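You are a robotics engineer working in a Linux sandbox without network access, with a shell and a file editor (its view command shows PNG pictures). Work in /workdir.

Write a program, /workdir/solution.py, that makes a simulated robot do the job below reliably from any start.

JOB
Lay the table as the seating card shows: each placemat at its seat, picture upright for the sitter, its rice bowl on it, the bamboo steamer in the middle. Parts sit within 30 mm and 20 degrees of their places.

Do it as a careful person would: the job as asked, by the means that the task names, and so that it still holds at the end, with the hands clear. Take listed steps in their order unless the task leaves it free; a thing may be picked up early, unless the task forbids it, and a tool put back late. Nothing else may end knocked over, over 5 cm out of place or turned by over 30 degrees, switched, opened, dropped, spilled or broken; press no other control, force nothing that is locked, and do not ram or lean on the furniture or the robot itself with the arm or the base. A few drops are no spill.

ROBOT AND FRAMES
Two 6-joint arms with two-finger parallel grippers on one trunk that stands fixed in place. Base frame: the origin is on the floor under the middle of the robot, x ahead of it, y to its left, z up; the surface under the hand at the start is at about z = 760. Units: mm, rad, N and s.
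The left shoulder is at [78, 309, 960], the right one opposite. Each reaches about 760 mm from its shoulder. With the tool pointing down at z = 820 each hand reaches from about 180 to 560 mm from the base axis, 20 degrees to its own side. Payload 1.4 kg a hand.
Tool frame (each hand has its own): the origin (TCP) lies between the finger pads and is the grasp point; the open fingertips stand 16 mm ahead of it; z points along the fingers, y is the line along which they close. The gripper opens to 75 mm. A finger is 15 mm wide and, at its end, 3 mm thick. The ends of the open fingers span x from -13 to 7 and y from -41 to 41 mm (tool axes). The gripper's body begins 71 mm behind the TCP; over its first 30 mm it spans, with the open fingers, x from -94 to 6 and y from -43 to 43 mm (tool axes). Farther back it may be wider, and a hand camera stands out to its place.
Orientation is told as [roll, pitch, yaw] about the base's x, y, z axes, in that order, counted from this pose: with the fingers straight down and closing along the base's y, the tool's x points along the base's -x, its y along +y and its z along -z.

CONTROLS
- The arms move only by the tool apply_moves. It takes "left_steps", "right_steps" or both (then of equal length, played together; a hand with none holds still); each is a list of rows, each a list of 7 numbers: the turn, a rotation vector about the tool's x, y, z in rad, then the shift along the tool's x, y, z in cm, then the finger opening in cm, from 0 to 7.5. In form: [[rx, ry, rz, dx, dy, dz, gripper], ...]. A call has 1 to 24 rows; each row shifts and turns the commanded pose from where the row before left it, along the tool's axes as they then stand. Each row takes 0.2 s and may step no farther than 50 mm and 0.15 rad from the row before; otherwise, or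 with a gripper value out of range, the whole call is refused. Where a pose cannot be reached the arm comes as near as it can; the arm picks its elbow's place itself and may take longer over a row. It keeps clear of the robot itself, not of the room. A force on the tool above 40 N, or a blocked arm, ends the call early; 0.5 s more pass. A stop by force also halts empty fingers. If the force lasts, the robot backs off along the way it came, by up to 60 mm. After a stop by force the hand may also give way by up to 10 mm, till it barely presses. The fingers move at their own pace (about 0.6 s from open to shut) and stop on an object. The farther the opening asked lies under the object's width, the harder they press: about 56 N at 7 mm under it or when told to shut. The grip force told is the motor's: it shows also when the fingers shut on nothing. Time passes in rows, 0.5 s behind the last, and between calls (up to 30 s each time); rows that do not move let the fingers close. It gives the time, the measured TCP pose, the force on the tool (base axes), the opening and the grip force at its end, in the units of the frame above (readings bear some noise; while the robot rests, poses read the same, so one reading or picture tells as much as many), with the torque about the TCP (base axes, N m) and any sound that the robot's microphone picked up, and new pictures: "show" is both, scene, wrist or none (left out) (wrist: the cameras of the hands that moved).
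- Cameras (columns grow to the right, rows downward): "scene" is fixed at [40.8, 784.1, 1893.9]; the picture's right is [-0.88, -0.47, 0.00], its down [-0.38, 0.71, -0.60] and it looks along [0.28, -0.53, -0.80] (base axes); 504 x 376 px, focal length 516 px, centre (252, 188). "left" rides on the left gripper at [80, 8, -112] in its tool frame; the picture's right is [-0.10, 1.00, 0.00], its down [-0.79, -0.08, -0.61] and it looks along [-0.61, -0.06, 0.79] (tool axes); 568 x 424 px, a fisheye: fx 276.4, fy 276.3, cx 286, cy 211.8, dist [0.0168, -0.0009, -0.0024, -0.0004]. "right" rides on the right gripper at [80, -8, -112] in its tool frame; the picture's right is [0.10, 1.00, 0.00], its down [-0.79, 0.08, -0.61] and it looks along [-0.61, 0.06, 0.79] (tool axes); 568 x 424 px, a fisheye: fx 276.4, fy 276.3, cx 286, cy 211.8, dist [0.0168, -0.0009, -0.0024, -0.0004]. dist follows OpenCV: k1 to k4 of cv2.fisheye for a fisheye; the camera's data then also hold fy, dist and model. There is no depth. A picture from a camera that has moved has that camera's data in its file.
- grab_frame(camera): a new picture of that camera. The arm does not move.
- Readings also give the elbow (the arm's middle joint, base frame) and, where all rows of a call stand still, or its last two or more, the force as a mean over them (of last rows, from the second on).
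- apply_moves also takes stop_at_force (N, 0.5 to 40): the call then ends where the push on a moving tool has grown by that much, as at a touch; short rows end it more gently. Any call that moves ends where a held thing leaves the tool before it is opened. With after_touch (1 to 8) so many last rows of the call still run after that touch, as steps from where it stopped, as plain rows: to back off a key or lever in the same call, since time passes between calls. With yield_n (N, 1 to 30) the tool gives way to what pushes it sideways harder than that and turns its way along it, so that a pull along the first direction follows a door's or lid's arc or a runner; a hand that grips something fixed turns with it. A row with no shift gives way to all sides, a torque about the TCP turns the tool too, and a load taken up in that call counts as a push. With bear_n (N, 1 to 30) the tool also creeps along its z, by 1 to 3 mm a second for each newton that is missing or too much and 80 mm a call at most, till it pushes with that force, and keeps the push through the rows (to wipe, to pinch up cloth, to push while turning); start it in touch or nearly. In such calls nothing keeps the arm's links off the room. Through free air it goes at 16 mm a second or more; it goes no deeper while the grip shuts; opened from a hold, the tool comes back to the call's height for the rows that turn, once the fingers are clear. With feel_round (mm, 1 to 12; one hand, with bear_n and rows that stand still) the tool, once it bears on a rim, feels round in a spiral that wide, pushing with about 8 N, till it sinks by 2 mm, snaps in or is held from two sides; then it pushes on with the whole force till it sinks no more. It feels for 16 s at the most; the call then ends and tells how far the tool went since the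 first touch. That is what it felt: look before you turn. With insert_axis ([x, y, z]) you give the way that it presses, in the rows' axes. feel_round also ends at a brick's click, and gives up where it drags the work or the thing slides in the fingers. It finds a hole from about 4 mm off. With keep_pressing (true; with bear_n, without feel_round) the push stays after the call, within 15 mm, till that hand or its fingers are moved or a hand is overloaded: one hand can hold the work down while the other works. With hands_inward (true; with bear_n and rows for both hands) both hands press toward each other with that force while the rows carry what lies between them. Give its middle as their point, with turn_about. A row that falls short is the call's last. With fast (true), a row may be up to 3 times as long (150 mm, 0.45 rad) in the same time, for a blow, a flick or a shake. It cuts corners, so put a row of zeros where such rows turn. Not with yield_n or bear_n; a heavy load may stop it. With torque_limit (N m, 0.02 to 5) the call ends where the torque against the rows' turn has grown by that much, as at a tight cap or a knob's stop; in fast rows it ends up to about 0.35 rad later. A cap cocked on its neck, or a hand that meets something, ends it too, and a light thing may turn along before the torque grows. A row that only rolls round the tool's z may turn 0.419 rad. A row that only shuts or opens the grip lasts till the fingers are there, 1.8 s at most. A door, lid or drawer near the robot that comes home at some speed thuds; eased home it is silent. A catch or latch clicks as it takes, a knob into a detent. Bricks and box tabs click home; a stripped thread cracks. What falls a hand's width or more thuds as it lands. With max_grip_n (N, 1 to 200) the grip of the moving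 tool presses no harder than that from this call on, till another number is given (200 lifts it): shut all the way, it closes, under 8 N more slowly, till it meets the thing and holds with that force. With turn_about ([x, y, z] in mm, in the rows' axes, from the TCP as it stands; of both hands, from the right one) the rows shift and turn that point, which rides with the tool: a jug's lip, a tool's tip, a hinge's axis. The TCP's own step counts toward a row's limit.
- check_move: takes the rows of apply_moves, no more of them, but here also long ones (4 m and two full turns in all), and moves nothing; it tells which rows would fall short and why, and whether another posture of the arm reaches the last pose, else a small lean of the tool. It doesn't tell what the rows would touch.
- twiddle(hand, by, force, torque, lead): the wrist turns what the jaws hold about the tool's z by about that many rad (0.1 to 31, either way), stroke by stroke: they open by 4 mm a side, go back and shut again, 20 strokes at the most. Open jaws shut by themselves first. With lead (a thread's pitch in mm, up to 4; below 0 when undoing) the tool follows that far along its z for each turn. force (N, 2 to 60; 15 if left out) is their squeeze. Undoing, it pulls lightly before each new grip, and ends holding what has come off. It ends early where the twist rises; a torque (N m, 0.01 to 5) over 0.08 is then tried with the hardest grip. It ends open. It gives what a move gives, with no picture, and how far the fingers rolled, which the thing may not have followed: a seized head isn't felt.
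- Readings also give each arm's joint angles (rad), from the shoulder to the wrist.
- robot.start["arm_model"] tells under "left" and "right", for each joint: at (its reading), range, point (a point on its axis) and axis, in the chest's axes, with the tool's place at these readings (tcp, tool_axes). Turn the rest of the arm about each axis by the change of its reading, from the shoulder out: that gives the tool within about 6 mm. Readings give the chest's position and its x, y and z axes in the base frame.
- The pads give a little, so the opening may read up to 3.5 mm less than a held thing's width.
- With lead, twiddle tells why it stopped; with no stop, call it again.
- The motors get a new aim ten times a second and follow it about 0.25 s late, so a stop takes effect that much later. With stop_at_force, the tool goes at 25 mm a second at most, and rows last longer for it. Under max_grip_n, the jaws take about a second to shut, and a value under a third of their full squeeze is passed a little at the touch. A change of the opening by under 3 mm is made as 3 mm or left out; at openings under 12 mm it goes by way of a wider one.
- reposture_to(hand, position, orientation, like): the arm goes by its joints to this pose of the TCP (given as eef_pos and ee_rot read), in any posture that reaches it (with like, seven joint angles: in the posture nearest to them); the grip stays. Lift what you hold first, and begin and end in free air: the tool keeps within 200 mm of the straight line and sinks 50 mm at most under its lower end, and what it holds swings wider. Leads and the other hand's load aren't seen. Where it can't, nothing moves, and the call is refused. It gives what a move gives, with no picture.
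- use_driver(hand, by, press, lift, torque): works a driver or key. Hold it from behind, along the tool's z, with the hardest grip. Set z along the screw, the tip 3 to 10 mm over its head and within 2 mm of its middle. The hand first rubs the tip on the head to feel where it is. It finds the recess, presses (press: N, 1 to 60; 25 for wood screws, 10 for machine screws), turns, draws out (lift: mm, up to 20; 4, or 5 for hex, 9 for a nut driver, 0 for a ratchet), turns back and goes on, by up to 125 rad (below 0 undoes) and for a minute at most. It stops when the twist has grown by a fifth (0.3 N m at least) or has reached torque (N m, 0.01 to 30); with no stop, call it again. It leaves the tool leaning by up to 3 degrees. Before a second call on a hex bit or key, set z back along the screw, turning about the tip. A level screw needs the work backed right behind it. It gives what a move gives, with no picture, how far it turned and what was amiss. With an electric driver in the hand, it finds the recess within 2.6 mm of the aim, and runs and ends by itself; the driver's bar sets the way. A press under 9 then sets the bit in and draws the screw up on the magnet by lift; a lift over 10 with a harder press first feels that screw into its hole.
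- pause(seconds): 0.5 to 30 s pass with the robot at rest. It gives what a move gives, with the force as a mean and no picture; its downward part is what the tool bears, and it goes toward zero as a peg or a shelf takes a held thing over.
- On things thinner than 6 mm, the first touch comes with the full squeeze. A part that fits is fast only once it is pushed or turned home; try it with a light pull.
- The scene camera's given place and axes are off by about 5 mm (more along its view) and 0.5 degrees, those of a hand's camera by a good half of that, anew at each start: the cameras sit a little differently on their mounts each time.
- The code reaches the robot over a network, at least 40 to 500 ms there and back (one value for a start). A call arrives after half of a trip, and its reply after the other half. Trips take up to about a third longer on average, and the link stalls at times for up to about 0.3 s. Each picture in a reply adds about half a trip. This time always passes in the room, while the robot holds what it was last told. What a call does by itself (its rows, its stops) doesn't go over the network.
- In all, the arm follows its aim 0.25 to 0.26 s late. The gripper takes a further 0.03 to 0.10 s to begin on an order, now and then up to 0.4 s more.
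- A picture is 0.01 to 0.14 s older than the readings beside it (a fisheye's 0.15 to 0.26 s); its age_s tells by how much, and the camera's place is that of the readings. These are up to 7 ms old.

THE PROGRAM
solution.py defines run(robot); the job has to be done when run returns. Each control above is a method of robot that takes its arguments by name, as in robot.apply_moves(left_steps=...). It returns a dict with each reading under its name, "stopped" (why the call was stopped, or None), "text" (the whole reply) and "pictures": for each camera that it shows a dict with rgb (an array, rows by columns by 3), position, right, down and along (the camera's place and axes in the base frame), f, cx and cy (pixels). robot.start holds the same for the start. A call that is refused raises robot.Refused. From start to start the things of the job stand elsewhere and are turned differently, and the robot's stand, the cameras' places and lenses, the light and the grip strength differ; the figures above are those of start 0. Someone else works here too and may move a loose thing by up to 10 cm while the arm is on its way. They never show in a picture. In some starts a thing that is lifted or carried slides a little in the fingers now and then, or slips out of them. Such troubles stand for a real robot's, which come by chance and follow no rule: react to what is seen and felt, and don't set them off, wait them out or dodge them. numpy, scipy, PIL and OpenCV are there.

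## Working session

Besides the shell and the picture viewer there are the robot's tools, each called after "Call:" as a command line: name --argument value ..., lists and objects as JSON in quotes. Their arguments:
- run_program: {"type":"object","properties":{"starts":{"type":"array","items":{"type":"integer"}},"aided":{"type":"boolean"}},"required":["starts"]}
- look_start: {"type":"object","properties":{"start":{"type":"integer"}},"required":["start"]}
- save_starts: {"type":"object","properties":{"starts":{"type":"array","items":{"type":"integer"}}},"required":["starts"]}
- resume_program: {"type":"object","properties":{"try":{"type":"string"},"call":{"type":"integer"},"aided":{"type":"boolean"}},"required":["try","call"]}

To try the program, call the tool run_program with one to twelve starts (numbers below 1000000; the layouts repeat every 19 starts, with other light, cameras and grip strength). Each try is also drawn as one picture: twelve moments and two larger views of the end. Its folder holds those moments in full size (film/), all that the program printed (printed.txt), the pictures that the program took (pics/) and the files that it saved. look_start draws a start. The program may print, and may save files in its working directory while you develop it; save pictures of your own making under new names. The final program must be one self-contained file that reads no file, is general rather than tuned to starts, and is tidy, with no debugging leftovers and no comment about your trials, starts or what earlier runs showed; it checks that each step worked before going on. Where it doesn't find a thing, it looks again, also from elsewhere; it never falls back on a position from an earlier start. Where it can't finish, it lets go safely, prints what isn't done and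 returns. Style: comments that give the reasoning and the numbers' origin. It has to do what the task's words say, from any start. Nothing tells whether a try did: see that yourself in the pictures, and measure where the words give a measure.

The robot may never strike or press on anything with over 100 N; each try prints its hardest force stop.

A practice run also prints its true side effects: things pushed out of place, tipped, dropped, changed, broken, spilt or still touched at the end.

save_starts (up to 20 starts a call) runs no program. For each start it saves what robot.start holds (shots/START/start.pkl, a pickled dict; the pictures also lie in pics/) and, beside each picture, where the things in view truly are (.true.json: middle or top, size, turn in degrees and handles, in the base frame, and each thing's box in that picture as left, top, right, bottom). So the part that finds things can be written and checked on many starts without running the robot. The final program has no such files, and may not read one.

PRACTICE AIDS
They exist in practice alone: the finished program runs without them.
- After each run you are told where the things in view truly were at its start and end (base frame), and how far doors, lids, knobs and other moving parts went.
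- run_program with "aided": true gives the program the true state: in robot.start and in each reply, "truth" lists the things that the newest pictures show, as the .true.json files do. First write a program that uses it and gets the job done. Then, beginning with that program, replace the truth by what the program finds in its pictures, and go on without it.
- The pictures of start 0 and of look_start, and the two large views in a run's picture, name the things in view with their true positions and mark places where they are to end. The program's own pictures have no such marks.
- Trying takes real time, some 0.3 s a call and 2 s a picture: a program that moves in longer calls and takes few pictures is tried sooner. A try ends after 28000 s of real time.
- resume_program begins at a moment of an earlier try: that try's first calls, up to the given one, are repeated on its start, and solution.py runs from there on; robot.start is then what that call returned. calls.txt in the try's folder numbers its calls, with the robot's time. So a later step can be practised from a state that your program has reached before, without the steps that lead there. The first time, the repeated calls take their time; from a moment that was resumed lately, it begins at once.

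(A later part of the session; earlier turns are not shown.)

```bash
cd /workdir; wc -l dev/src/*; ls runs | tail -15
```

```text
    64 dev/src/p1_base.py
   191 dev/src/p2_view.py
   331 dev/src/p3_find.py
   176 dev/src/p4_arm.py
   230 dev/src/p5_scene.py
   381 dev/src/p6_acts.py
   167 dev/src/p7_look.py
   449 dev/src/p8_job.py
  1989 total
038_start68
039_start62
040_start62
041_start57
041_start62
041_start69
041_start70
041_start71
041_start72
041_start73
041_start74
041_start75
041_start76
041_start77
041_start80
```

```bash
cd /workdir; cat dev/src/p7*; cat dev/build.sh; cat dev/logtail.py
```

```text
# ---------------------------------------------------------------- looking

CAMERA = np.array([80.0, 0.0, -112.0])     # the camera's place in tool axes
FREE_VIEW = 0.22                           # the fingers leave the view free around this angle off their axis
# As measured, how much the camera's error changes from pose to pose (mm and rad): most of it is sideways.
UNROLLED_DOUBT = np.array([2.2, 8.0, 2.8, 0.0095, 0.008, 0.0055])


def look_pose(arm, xy, height=330.0, roll=0.0):
    """A pose from which the camera sees xy clear of the fingers, from as nearly overhead as the arm reaches."""
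    out = xy - shoulder(arm.hand)
    azimuth = np.clip(bearing(out), -1.2, 1.2)
    spot = at_height(shoulder(arm.hand) + max(norm(out), 260) * towards(azimuth), TOP)
    rot = pointing(azimuth, np.arange(0.03, 1.0, 0.03), roll)
    sight = rot @ [-np.sin(FREE_VIEW), 0, np.cos(FREE_VIEW)]
    pos, rot = spot + sight * height / sight[:, 2:] - rot @ CAMERA, rot @ turn(-arm.bias[3:] @ about(2, roll))
    best = reaches(arm.hand, pos, rot).argmax()
    return pos[best], rot[best]


def card_pose(arm, card, distance):
    """A pose from which the camera sees the card's plan and legend, over whatever stands before it."""
    face = card.on_plan(np.array([-105.0, -45.0]))
    azimuth, dip = bearing(face[:2] - shoulder(arm.hand)), 0.45
    rot = pointing(azimuth, QUARTER - dip - FREE_VIEW, 0.0)
    pos = face - np.arange(distance, 700, 10)[:, None] * at_height(np.cos(dip) * towards(azimuth), -np.sin(dip))
    pos, rot = pos - rot @ CAMERA, rot @ turn(-arm.bias[3:])
    return pos[reaches(arm.hand, pos, rot).argmax()], rot


class Observer:
    """Moves the hand cameras about and keeps the map."""

    def __init__(self, robot):
        self.robot = robot
        self.arms = {hand: Arm(robot, hand) for hand in SIDE}
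        self.busy = set(SIDE)        # hands that are not at rest
        self.scene = None
        self.card_view = None        # the hand, pose and camera correction with which the card was read

    def rest(self, hands):
        for arm in (self.arms[hand] for hand in sorted(hands)):
            arm.travel(look_pose(arm, shoulder(arm.hand) + 330 * towards(0.3 * SIDE[arm.hand])), 75)
        self.busy = self.busy - hands

    def picture(self, hand, pose):
        """Get the other arm out of the way, go to the pose with open fingers and take a picture."""
        self.rest(self.busy - {hand})
        self.busy = {hand}
        self.arms[hand].travel(pose, 75)
        return View(self.robot.grab_frame(camera=hand)["pictures"][hand], self.arms[hand])

    def look_from(self, hand, pose):
        view = self.picture(hand, pose)
        if not view.rolled:
            view.doubt = UNROLLED_DOUBT
        fit_views([view], self.scene.table)
        if not view.rolled:
            self.arms[hand].bias = view.bias + 0.2 * view.change
        self.scene.note(view)

    def hand_for(self, xy):
        return min(SIDE, key=lambda hand: norm(xy - shoulder(hand)) - 100 * (hand in self.busy))

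    def look(self, xy, hand=None):
        hand = hand or self.hand_for(xy)
        self.look_from(hand, look_pose(self.arms[hand], xy))

    def look_closely(self, mat, hand, first_roll=QUARTER):
        """Rolled a quarter turn the camera gets farther out, where it sees the least sliver of a lower mat."""
        for thing in [mat] + mat.below:
            thing.doubt = GOOD + 3
        poses = [look_pose(self.arms[hand], mat.xy, 270, roll) for roll in (first_roll, -first_roll)]
        poses = [pose for pose in poses if reaches(hand, *pose) and self.scene.headroom(*pose, 75) > 30]
        self.look_from(hand, poses[0] if poses else look_pose(self.arms[hand], mat.xy))

    def inspect(self, thing, hand=None):
        if thing.kind == "mat" and (thing.below or self.scene.missing("mat")):
            self.look_closely(thing, hand or self.hand_for(thing.xy))
        else:
            self.look(thing.xy, hand)
        thing.fresh = True

    def search(self, enough):
        """Look over the whole table, at the bowls from the side and closely at the mats, till enough is known."""
        scene = self.scene
        aside = [bowl.xy - (0, 320 * SIDE[nearer_hand(bowl.xy)]) for bowl in scene.all("bowl") if not bowl.tints]
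        sweep = [scene.table.to_base(np.array([x, side * y]))
                 for side in (1, -1) for x, y in ((-220, 130), (-200, 450), (130, 450), (100, 130))]
        for xy in aside * (not scene.missing("bowl")) + sweep:
            if not enough():
                self.look(xy)
        for roll in (-QUARTER, QUARTER):
            for mat in scene.all("mat"):
                if not enough() and not scene.above(mat):
                    self.look_closely(mat, nearer_hand(mat.xy * (1, roll if abs(mat.xy[1]) < 100 else 1)), roll)

    def survey_table(self):
        """Fit the table, and how each camera is off, to views that show its ends and its far edge."""
        pictures = self.robot.start["pictures"]
        views = [View(pictures["scene"])] + [View(pictures[hand], arm) for hand, arm in self.arms.items()]
        for spots in (((480, 430), (640, 0)), ((650, 450), (350, 500), (700, 150))):
            views += [self.picture(hand, look_pose(arm, np.array([x, y * SIDE[hand]])))
                      for hand, arm in self.arms.items() for x, y in spots]
            table = fit_views(views)
            DBG("table", table.middle, np.degrees(table.yaw), table.size, [list(v.edges) for v in views])
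            if len({edge for view in views for edge in view.edges}) >= 3 and sum(bool(v.edges) for v in views) >= 5:
                for view in views[1:]:
                    self.arms[view.hand].bias = view.bias
                return table, views[1:]
        raise Hindered("the table's edges were not found")

    def survey(self):
        """Find the table, read the card and make the first map."""
        table, views = self.survey_table()
        glimpsed = next(filter(None, (find_card(view, table) for view in views[::-1])), None)
        along_far_edge = [Card(table.to_base(np.array([250, y])), table.yaw) for y in (0, 350, -350)]
        for card in [glimpsed] * bool(glimpsed) + along_far_edge:
            for distance in (470, 530, 400):
                for hand in sorted(SIDE, key=lambda hand: hand != nearer_hand(card.xy)):
                    pose = card_pose(self.arms[hand], card, distance)
                    view = self.picture(hand, pose)
                    fit_views([view], table)
                    found = find_card(view, table)
                    plan = found and read_card(view, found, table)
                    DBG("card view", hand, distance, list(view.edges), found and (found.xy, np.degrees(found.yaw)), bool(plan))
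                    if plan:
                        self.scene = Scene(table, found, *plan)
                        self.card_view = hand, pose, view.bias + view.change
                        for earlier in views:
                            self.scene.note(earlier)
                        return
                    card = found or card
        raise Hindered("the card could not be read")

    def follow_card(self, expected):
        """Measure the card as it was first measured, so that the errors cancel."""
        hand, pose, bias = self.card_view
        for rise in (0, 15, -15):
            view = self.picture(hand, (pose[0] + rise * UP, pose[1]))
            view.bias = bias
            view.shift_pose(np.zeros(6))
            found = find_card(view, self.scene.table)
            DBG("  card", found and (found.xy, np.degrees(found.yaw)), "expected", expected.xy, np.degrees(expected.yaw))
            if found:
                break
        self.scene.card = found or expected
        return bool(found)

    def last_look(self, hand, pose, thing):
        """From just above: how far from its place on the map the hand finds a thing; None if anything was moved."""
        scene = self.scene
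        view = self.picture(hand, pose)
        near = [seen for seen in scene.tall_in(view) if norm(seen.xy - pose[0][:2]) < 210 and seen.doubt < GOOD + 4]
        same = pair_up(near, scene.tall())
        offsets = {known: seen.xy - known.xy for seen, known in same.items()}
        DBG("  hover", [(seen.kind, seen.xy, round(seen.doubt)) for seen in near], offsets.get(thing))
        if any(seen.doubt < GOOD and (seen not in same or norm(offsets[same[seen]]) > 25) for seen in near):
            return None
        if thing and thing.kind == "mat":
            points = at_height(thing.xy + RADII[:-2, None, None] * towards(AROUND), TOP + MAT_H)
            bare = (view.sample(view.wood, points) > 0.8)[view.sample(view.clear, points) > 0]
            DBG("  bare", bare.size, bare.sum())
            return None if bare.sum() > 60 + 0.2 * bare.size else np.zeros(2)
        return offsets.get(thing) if thing else np.zeros(2)


cd /workdir/dev; cat src/p*.py "$@" > ../solution.py


import pickle, time, traceback
np.set_printoptions(precision=0, suppress=True, linewidth=250)
LOG = []; OUT = open('dbg.txt', 'w')
def DBG(*a): print(*a, file=OUT, flush=True)
NAMES = {(-245, 0): 'cat', (-11, 497): 'rabbit', (-11, -497): 'dog', (142, 277): 'pink', (142, -277): 'brown'}
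YAWS = dict(cat=-87, rabbit=-177, dog=3, pink=93, brown=93)
class Spy:
    def __init__(s, robot): s.r = robot; s.start = robot.start; s.Refused = robot.Refused; s.truth = None; s.t = 0; s.n = 0; s.known = {}; s.fix()
    def fix(s):
        if len(s.start.get('pictures', {})) < 3: s.start = s.r.apply_moves(left_steps=[[0] * 6 + [7.5]], right_steps=[[0] * 6 + [7.5]], show='both')
    def apply_moves(s, **k):
        r = s.r.apply_moves(**k); s.t = r['time']; s.n += 1; return r
    def grab_frame(s, camera):
        r = s.r.grab_frame(camera=camera); s.truth = r.get('truth'); s.last = r; s.n += 1; return r
def seat_name(sc, seat):
    l = spin(seat.xy - sc.table.middle, -sc.table.yaw); return NAMES[min(NAMES, key=lambda k: norm(np.array(k) - l))]
def name(sc, t):
    if t is None: return 'card'
    return (seat_name(sc, t.seat) if t.seat else t.kind) + f"{t.xy}".replace('.', '') + (f"a{np.degrees(t.askew):.0f}" if t.askew is not None else '') + (f"/{len(t.below)}" if t.below else '')
_picture = Observer.picture
def picture(self, hand, pose):
    v = _picture(self, hand, pose); a = self.arms[hand]
    p = dict(self.robot.last['pictures'][hand]); p['rgb'] = cv2.imencode('.jpg', p['rgb'], [cv2.IMWRITE_JPEG_QUALITY, 60])[1]
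    LOG.append(dict(tag=traceback.extract_stack()[-2].name, hand=hand, pic=p, truth=self.robot.truth, pos=a.pos, rot=a.rot, bias=a.bias, t=self.robot.t, call=self.robot.n,
                    table=self.scene and self.scene.table.values, card=self.scene and (self.scene.card.xy, self.scene.card.yaw), seats=self.scene and [(s.xy, s.picture, s.tint) for s in self.scene.seats] if len(LOG) < 12 else None))
    return v
Observer.picture = picture
_look = Observer.look_from
def look_from(self, hand, pose):
    sc = self.scene; before = {t: (t.xy, t.askew) for t in sc.things}
    _look(self, hand, pose)
    out = ['-' + name(sc, t) for t in before if t not in sc.things] + ['+' + name(sc, t) for t in sc.things if t not in before]
    out += [name(sc, t) + f"d{t.xy - before[t][0]}".replace('.', '') for t in sc.things if t in before and (norm(t.xy - before[t][0]) > 8 or (t.askew is None) != (before[t][1] is None))]
    err = []
    for x in self.robot.truth or []:
        kind = x['name'].split()[-1].replace('placemat', 'mat')
        if kind not in SIZES: continue
        xy = np.array(x['centre'][:2]); c = sc.all(kind)
        named = [t for t in c if t.seat and seat_name(sc, t.seat) == x['name'].split()[0]]
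        t = min(named or [t for t in c if not t.seat] or [None], key=lambda t: t and norm(t.xy - xy))
        da = 0 if t is None or t.askew is None else np.degrees(wrap(np.radians(YAWS[x['name'].split()[0]] - 3.3 - x['yaw']) + sc.table.yaw - t.askew))
        if t is None or norm(t.xy - xy) > 13 + t.doubt or abs(da) > 5 or x['tilt'] > 8: err.append(f"{x['name'][:6]}{xy}z{x['centre'][2]:.0f}t{x['tilt']:.0f} map {t and name(sc, t)} da{da:.0f}")
    DBG(f"  look#{len(LOG) - 1} {hand[0]}", *out, *(['ERR'] + err if err else []))
Observer.look_from = look_from
_perform = Job.perform
def perform(self, step):
    sc = self.scene
    if not hasattr(self, 'n'): self.n = 0; DBG('MAP', *[name(sc, t) for t in sc.things], 'bias', *[np.r_[a.bias[:3], np.degrees(a.bias[3:])] for a in self.eyes.arms.values()])
    DBG(f"STEP {self.n} c{self.eyes.robot.n} t{self.eyes.robot.t:.0f}", step.label, step.hand[0], name(sc, step.thing), "to", step.end if step.thing else (step.end.xy, np.degrees(step.end.yaw)), f"turn {np.degrees(step.turned):.0f}" if step.turned else '', getattr(step, "info", ""))
    self.n += 1
    _perform(self, step)
Job.perform = perform
_init = Job.__init__
def init(self, robot):
    global JOB; JOB = self; _init(self, Spy(robot))
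Job.__init__ = init
_run = run
def run(robot):
    try: _run(robot)
    except Exception:
        DBG(traceback.format_exc()); print(traceback.format_exc()[-600:])
    pickle.dump(LOG, open('log.pkl', 'wb'))
    sc = JOB.scene
    if sc:
        DBG('END', *[name(sc, t) for t in sc.things])
        DBG('GOALS', {seat_name(sc, s): s.xy.round().tolist() for s in sc.seats}, 'middle', sc.middle, 'table', sc.table.middle, np.degrees(sc.table.yaw), 'card', sc.card_home, sc.card.xy)
        print('steps', getattr(JOB, 'n', 0), 'time', round(JOB.eyes.robot.t), 'looks', len(LOG), 'cpu', round(time.process_time()))
```

```bash
cd /workdir; cat dev/src/p1* dev/src/p2*
```

```text
import re
from itertools import product

import cv2
import numpy as np
from scipy.optimize import least_squares, linear_sum_assignment
from scipy.sparse import coo_matrix
from scipy.sparse.csgraph import dijkstra
from scipy.spatial.transform import Rotation

TOP = 760.0                      # height of the table top
TABLE_SIZE = (700.0, 1240.0)     # depth and width as measured; its place is fitted in every run
MAT_R, MAT_H = 85.0, 4.0         # sizes of the things, mm
BOWL_R, BOWL_H = 57.0, 58.0
STEAMER_R, STEAMER_H = 88.0, 52.0
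PLATE_X, PLATE_Y, PLATE_Z = 165.0, 410.0, 842.0     # the plate that carries the arms
SIDE = {"left": 1, "right": -1}
UP = np.array([0.0, 0.0, 1.0])
QUARTER = np.pi / 2


def norm(v):
    return np.linalg.norm(v, axis=-1)


def dot(a, b):
    return (a * b).sum(-1)


def unit(v):
    return v / (norm(v)[..., None] + 1e-9)


def towards(angle):
    return np.stack([np.cos(angle), np.sin(angle)], -1)


def bearing(v):
    return np.arctan2(v[..., 1], v[..., 0])


def wrap(angle):
    return (angle + np.pi) % (2 * np.pi) - np.pi


def at_height(xy, z):
    xy = np.asarray(xy, float)
    return np.concatenate([xy, np.broadcast_to(z, xy.shape[:-1])[..., None]], -1)


def turn(rotvec):
    return Rotation.from_rotvec(rotvec).as_matrix()


def spin(xy, angle):
    c, s = np.cos(angle), np.sin(angle)
    return np.asarray(xy) @ np.array([[c, s], [-s, c]])


def segment_distance(xy, a, b):
    share = np.clip(dot(xy - a, b - a) / (dot(b - a, b - a) + 1e-9), 0, 1)
    return norm(xy - a - share[..., None] * (b - a))


# ---------------------------------------------------------------- pictures and the table

# Outline of the open left hand in its own picture, with 8 px to spare; the right is its mirror image.
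HAND_OUTLINE = np.array([(212, 168), (232, 172), (236, 290), (352, 285), (344, 160), (366, 158), (392, 192),
                         (462, 245), (487, 302), (440, 365), (432, 400), (410, 424), (190, 424), (160, 395),
                         (158, 360), (108, 305), (140, 243), (190, 200)])
CORNERS = np.array([(1, 1), (1, -1), (-1, -1), (-1, 1)]) / 2


def side_planes(corners, eye):
    """For each side of a rectangle its ends as seen from the eye, and the normal of their plane, pointing outward."""
    first, second = corners - eye, np.roll(corners, -1, 0) - eye
    return unit(first), unit(second), -unit(np.cross(first, second))


class Table:
    """The top as a rectangle: middle, turn, depth (away from the robot) and width."""

    def __init__(self, values):
        self.values = np.array(values, float)
        self.middle, self.yaw, self.size = self.values[:2], self.values[2], self.values[3:]

    def to_base(self, local):
        return self.middle + spin(local, self.yaw)

    def margin(self, xy):
        """How far inside the nearest edge a point lies."""
        return (self.size / 2 - np.abs(spin(xy - self.middle, -self.yaw))).min(-1)

    def edge_planes(self, eye):
        return side_planes(at_height(self.to_base(CORNERS * self.size), TOP), eye)


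class View:
    """One picture and the camera's pose.

    A hand camera's pose as told is off by some degrees about the fingertips. Most of that stays the same
    in the axes of the wrist (the arm's bias); the rest (change) is fitted to the table's edges in each picture.
    """

    def __init__(self, picture, arm=None):
        self.rgb = np.asarray(picture["rgb"], np.float32)
        self.told = (np.array(picture["position"], float),
                     np.array([picture["right"], picture["down"], picture["along"]], float))
        hand = self.hand = arm and arm.hand
        roll = posture_of(hand, arm.pos, arm.rot)[5] if arm else 0.0
        self.rolled = abs(roll) > 0.5       # the bias is learnt with little roll, and holds less well with more
        self.pivot, self.frame = (arm.pos, about(2, roll) @ arm.rot.T) if arm else self.told
        self.bias = arm.bias if arm else np.zeros(6)
        self.doubt = np.repeat([3.5, 0.012] if arm else [5.0, 0.008], 3)     # mm and rad
        self.shift_pose(np.zeros(6))
        self.focal = np.array([picture["f"], picture.get("fy", picture["f"])])
        self.centre = np.array([picture["cx"], picture["cy"]])
        self.dist = picture["dist"] if hand else (1 / 3, 2 / 15, 17 / 315, 62 / 2835)     # a pinhole: the series of tan
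        height, width = self.rgb.shape[:2]
        rows, columns = np.indices((height, width))
        self.clear = (np.hypot(columns - self.centre[0], rows - self.centre[1]) < 304).astype(np.uint8)   # lens's rim
        self.clear[:2] = self.clear[-2:] = self.clear[:, :2] = self.clear[:, -2:] = 0
        if hand:
            outline = HAND_OUTLINE if hand == "left" else HAND_OUTLINE * (-1, 1) + (width, 0)
            cv2.fillPoly(self.clear, [outline.astype(np.int32)], 0)
        # The wood is far redder than anything on or around it, in light and in shade.
        soft = cv2.GaussianBlur(self.rgb, (0, 0), 0.8)
        red = (soft[..., 0] - soft[..., 1]) / (soft[..., 0] + 15)
        reddish = red[(red > 0.38) & (self.clear > 0)]
        self.wood = red / (np.median(reddish) if len(reddish) > 500 else 0.53)
        self.edges = {}

    def bend(self, angle):
        return 1 + sum(k * angle ** (2 * i + 2) for i, k in enumerate(self.dist))

    def project(self, points):
        q = (points - self.eye) @ self.axes.T
        angle = np.minimum(np.arctan2(norm(q[..., :2]), q[..., 2]), 1.4)
        return self.centre + self.focal * unit(q[..., :2]) * (angle * self.bend(angle))[..., None]

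    def own_rays(self, pixels):
        """Unit rays in the camera's own axes."""
        q = (pixels - self.centre) / self.focal
        angle = norm(q)
        for _ in range(5):
            angle = norm(q) / self.bend(angle)
        return at_height(unit(q) * np.sin(angle)[..., None], np.cos(angle))

    def sample(self, image, points):
        """The image's values where these points (rows by columns by 3) show."""
        pixels = self.project(points).astype(np.float32)
        return cv2.remap(image, pixels[..., 0], pixels[..., 1], cv2.INTER_LINEAR)

    def shift_pose(self, change):
        shift, swing = (self.bias + change).reshape(2, 3) @ self.frame
        self.change, rot = change, turn(swing)
        self.eye, self.axes = self.pivot + rot @ (self.told[0] - self.pivot) + shift, self.told[1] @ rot.T

    def red_patches(self):
        """Masks of the larger patches that are about as red as the wood, the largest first."""
        mask = cv2.morphologyEx((self.wood > 0.55).astype(np.uint8), cv2.MORPH_OPEN, np.ones((3, 3)))
        _, labels, stats, _ = cv2.connectedComponentsWithStats(mask * self.clear, connectivity=4)
        areas = stats[1:, cv2.CC_STAT_AREA]
        return [(labels == 1 + i).astype(np.uint8) for i in np.argsort(-areas) if areas[i] > 1000]

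    def border_of(self, mask, midway=0.5):
        """Points on the sharp border of a red patch, where its redness is midway, and the way inward at each."""
        border = (mask > cv2.erode(mask, np.ones((3, 3)))) & (cv2.erode(self.clear, np.ones((5, 5))) > 0)
        soft = cv2.GaussianBlur(self.wood, (0, 0), 1.0)
        slope = np.stack(np.gradient(soft)[::-1], -1)[border]
        sharp = norm(slope) > 0.08                  # the border of a glare is much softer than an edge
        slope, pixels, level = slope[sharp], np.argwhere(border)[sharp, ::-1], soft[border][sharp]
        return pixels + slope * ((midway - level) / norm(slope) ** 2)[:, None], unit(slope)

    def find_edges(self, table, slack):
        """Collect rays along each edge of the table, within slack (rad) of where it is expected."""
        self.edges = {}
        patches = self.red_patches()
        if not patches:
            return
        pixels, inward = self.border_of(patches[0])
        own = self.own_rays(pixels)
        rays = own @ self.axes
        outward = unit(self.own_rays(pixels - inward) @ self.axes - rays)
        crossing = self.eye + rays * ((PLATE_Z - self.eye[2]) / np.minimum(rays[:, 2], -1e-3))[:, None]
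        outward[(crossing[:, 0] < PLATE_X + 12) & (np.abs(crossing[:, 1]) < PLATE_Y + 20)] = 0   # the plate's edge
        rng = np.random.default_rng(0)
        for edge, (first, second, normal) in enumerate(zip(*table.edge_planes(self.eye))):
            near = ((np.abs(rays @ normal) < slack) & (outward @ normal > 0.9)
                    & (np.cross(rays, first) @ normal > -slack) & (np.cross(second, rays) @ normal > -slack))
            if near.sum() < 25 or normal[2] < -0.12:      # seen from outside, the top's side passes for the top
                continue
            pairs = rays[near][rng.integers(near.sum(), size=(2, 150))]
            trials = unit(np.cross(*pairs))
            trials = (trials * np.sign(trials @ normal)[:, None])[np.abs(trials @ normal) > np.cos(slack)]
            if not len(trials):
                continue
            off = rays[near] @ trials.T * self.focal[0]
            # An edge has no wood beyond it: that tells it from the foot of the card.
            best = ((np.abs(off) < 0.8).sum(0) - (off > 3).sum(0)).argmax()
            on = np.abs(off[:, best]) < 1.0
            if on.sum() >= 25:
                # Two points stand for the line: the means of its halves.
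                line = own[near][on]
                order = (line @ self.axes @ (second - first)).argsort()
                self.edges[edge] = unit(np.array([half.mean(0) for half in np.array_split(line[order], 2)]))

    def misfit(self, table):
        """Distances of the found edges from the table's, in units of their error (a third of a pixel)."""
        normals = table.edge_planes(self.eye)[2]
        return {edge: rays @ self.axes @ normals[edge] * self.focal[0] * 3 for edge, rays in self.edges.items()}

    def strain(self, table):
        return sum(part @ part for part in [self.change / self.doubt, *self.misfit(table).values()])

    def strain_without(self, edge, table):
        def misfits(x):
            self.shift_pose(x * self.doubt)
            return np.concatenate([x] + [part for other, part in self.misfit(table).items() if other != edge])

        return least_squares(misfits, np.zeros(6), method="lm").cost


def fit_views(views, table=None):
    """Correct the views' poses by the table's edges. If the table isn't given, find it and the arms' biases too."""
    unknown = table is None

    def apply(x):
        # Each number counts in units of its doubt. The table is looked for in front of the robot.
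        for view, change in zip(views, x[:6 * len(views)].reshape(-1, 6)):
            if unknown and view.hand:
                view.bias = x[-12:].reshape(2, 6)[int(view.hand == "left")] * np.repeat([3.0, 0.05], 3)
            view.shift_pose(change * view.doubt)
        return Table([535, 0, 0, *TABLE_SIZE] + x[-17:-12] * [100, 100, 0.2, 3, 3]) if unknown else table

    def misfits(x):
        fitted = apply(x)
        return np.concatenate([x] + [part for view in views for part in view.misfit(fitted).values()])

    x = np.zeros(6 * len(views) + 17 * unknown)
    for slack in (0.2, 0.08, 0.04) if unknown else (0.06, 0.025):
        fitted = apply(x)
        for view in views:
            view.find_edges(fitted, slack)
        # Drop what can't be an edge: the one whose loss helps most, while the view fits badly.
        while True:
            x = least_squares(misfits, x, method="lm", max_nfev=8 * len(x)).x
            fitted = apply(x)
            worst = max(views, key=lambda view: view.strain(fitted))
            if worst.strain(fitted) < 22 or not worst.edges:
                break
            del worst.edges[min(worst.edges, key=lambda edge: worst.strain_without(edge, fitted))]
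    return fitted
```

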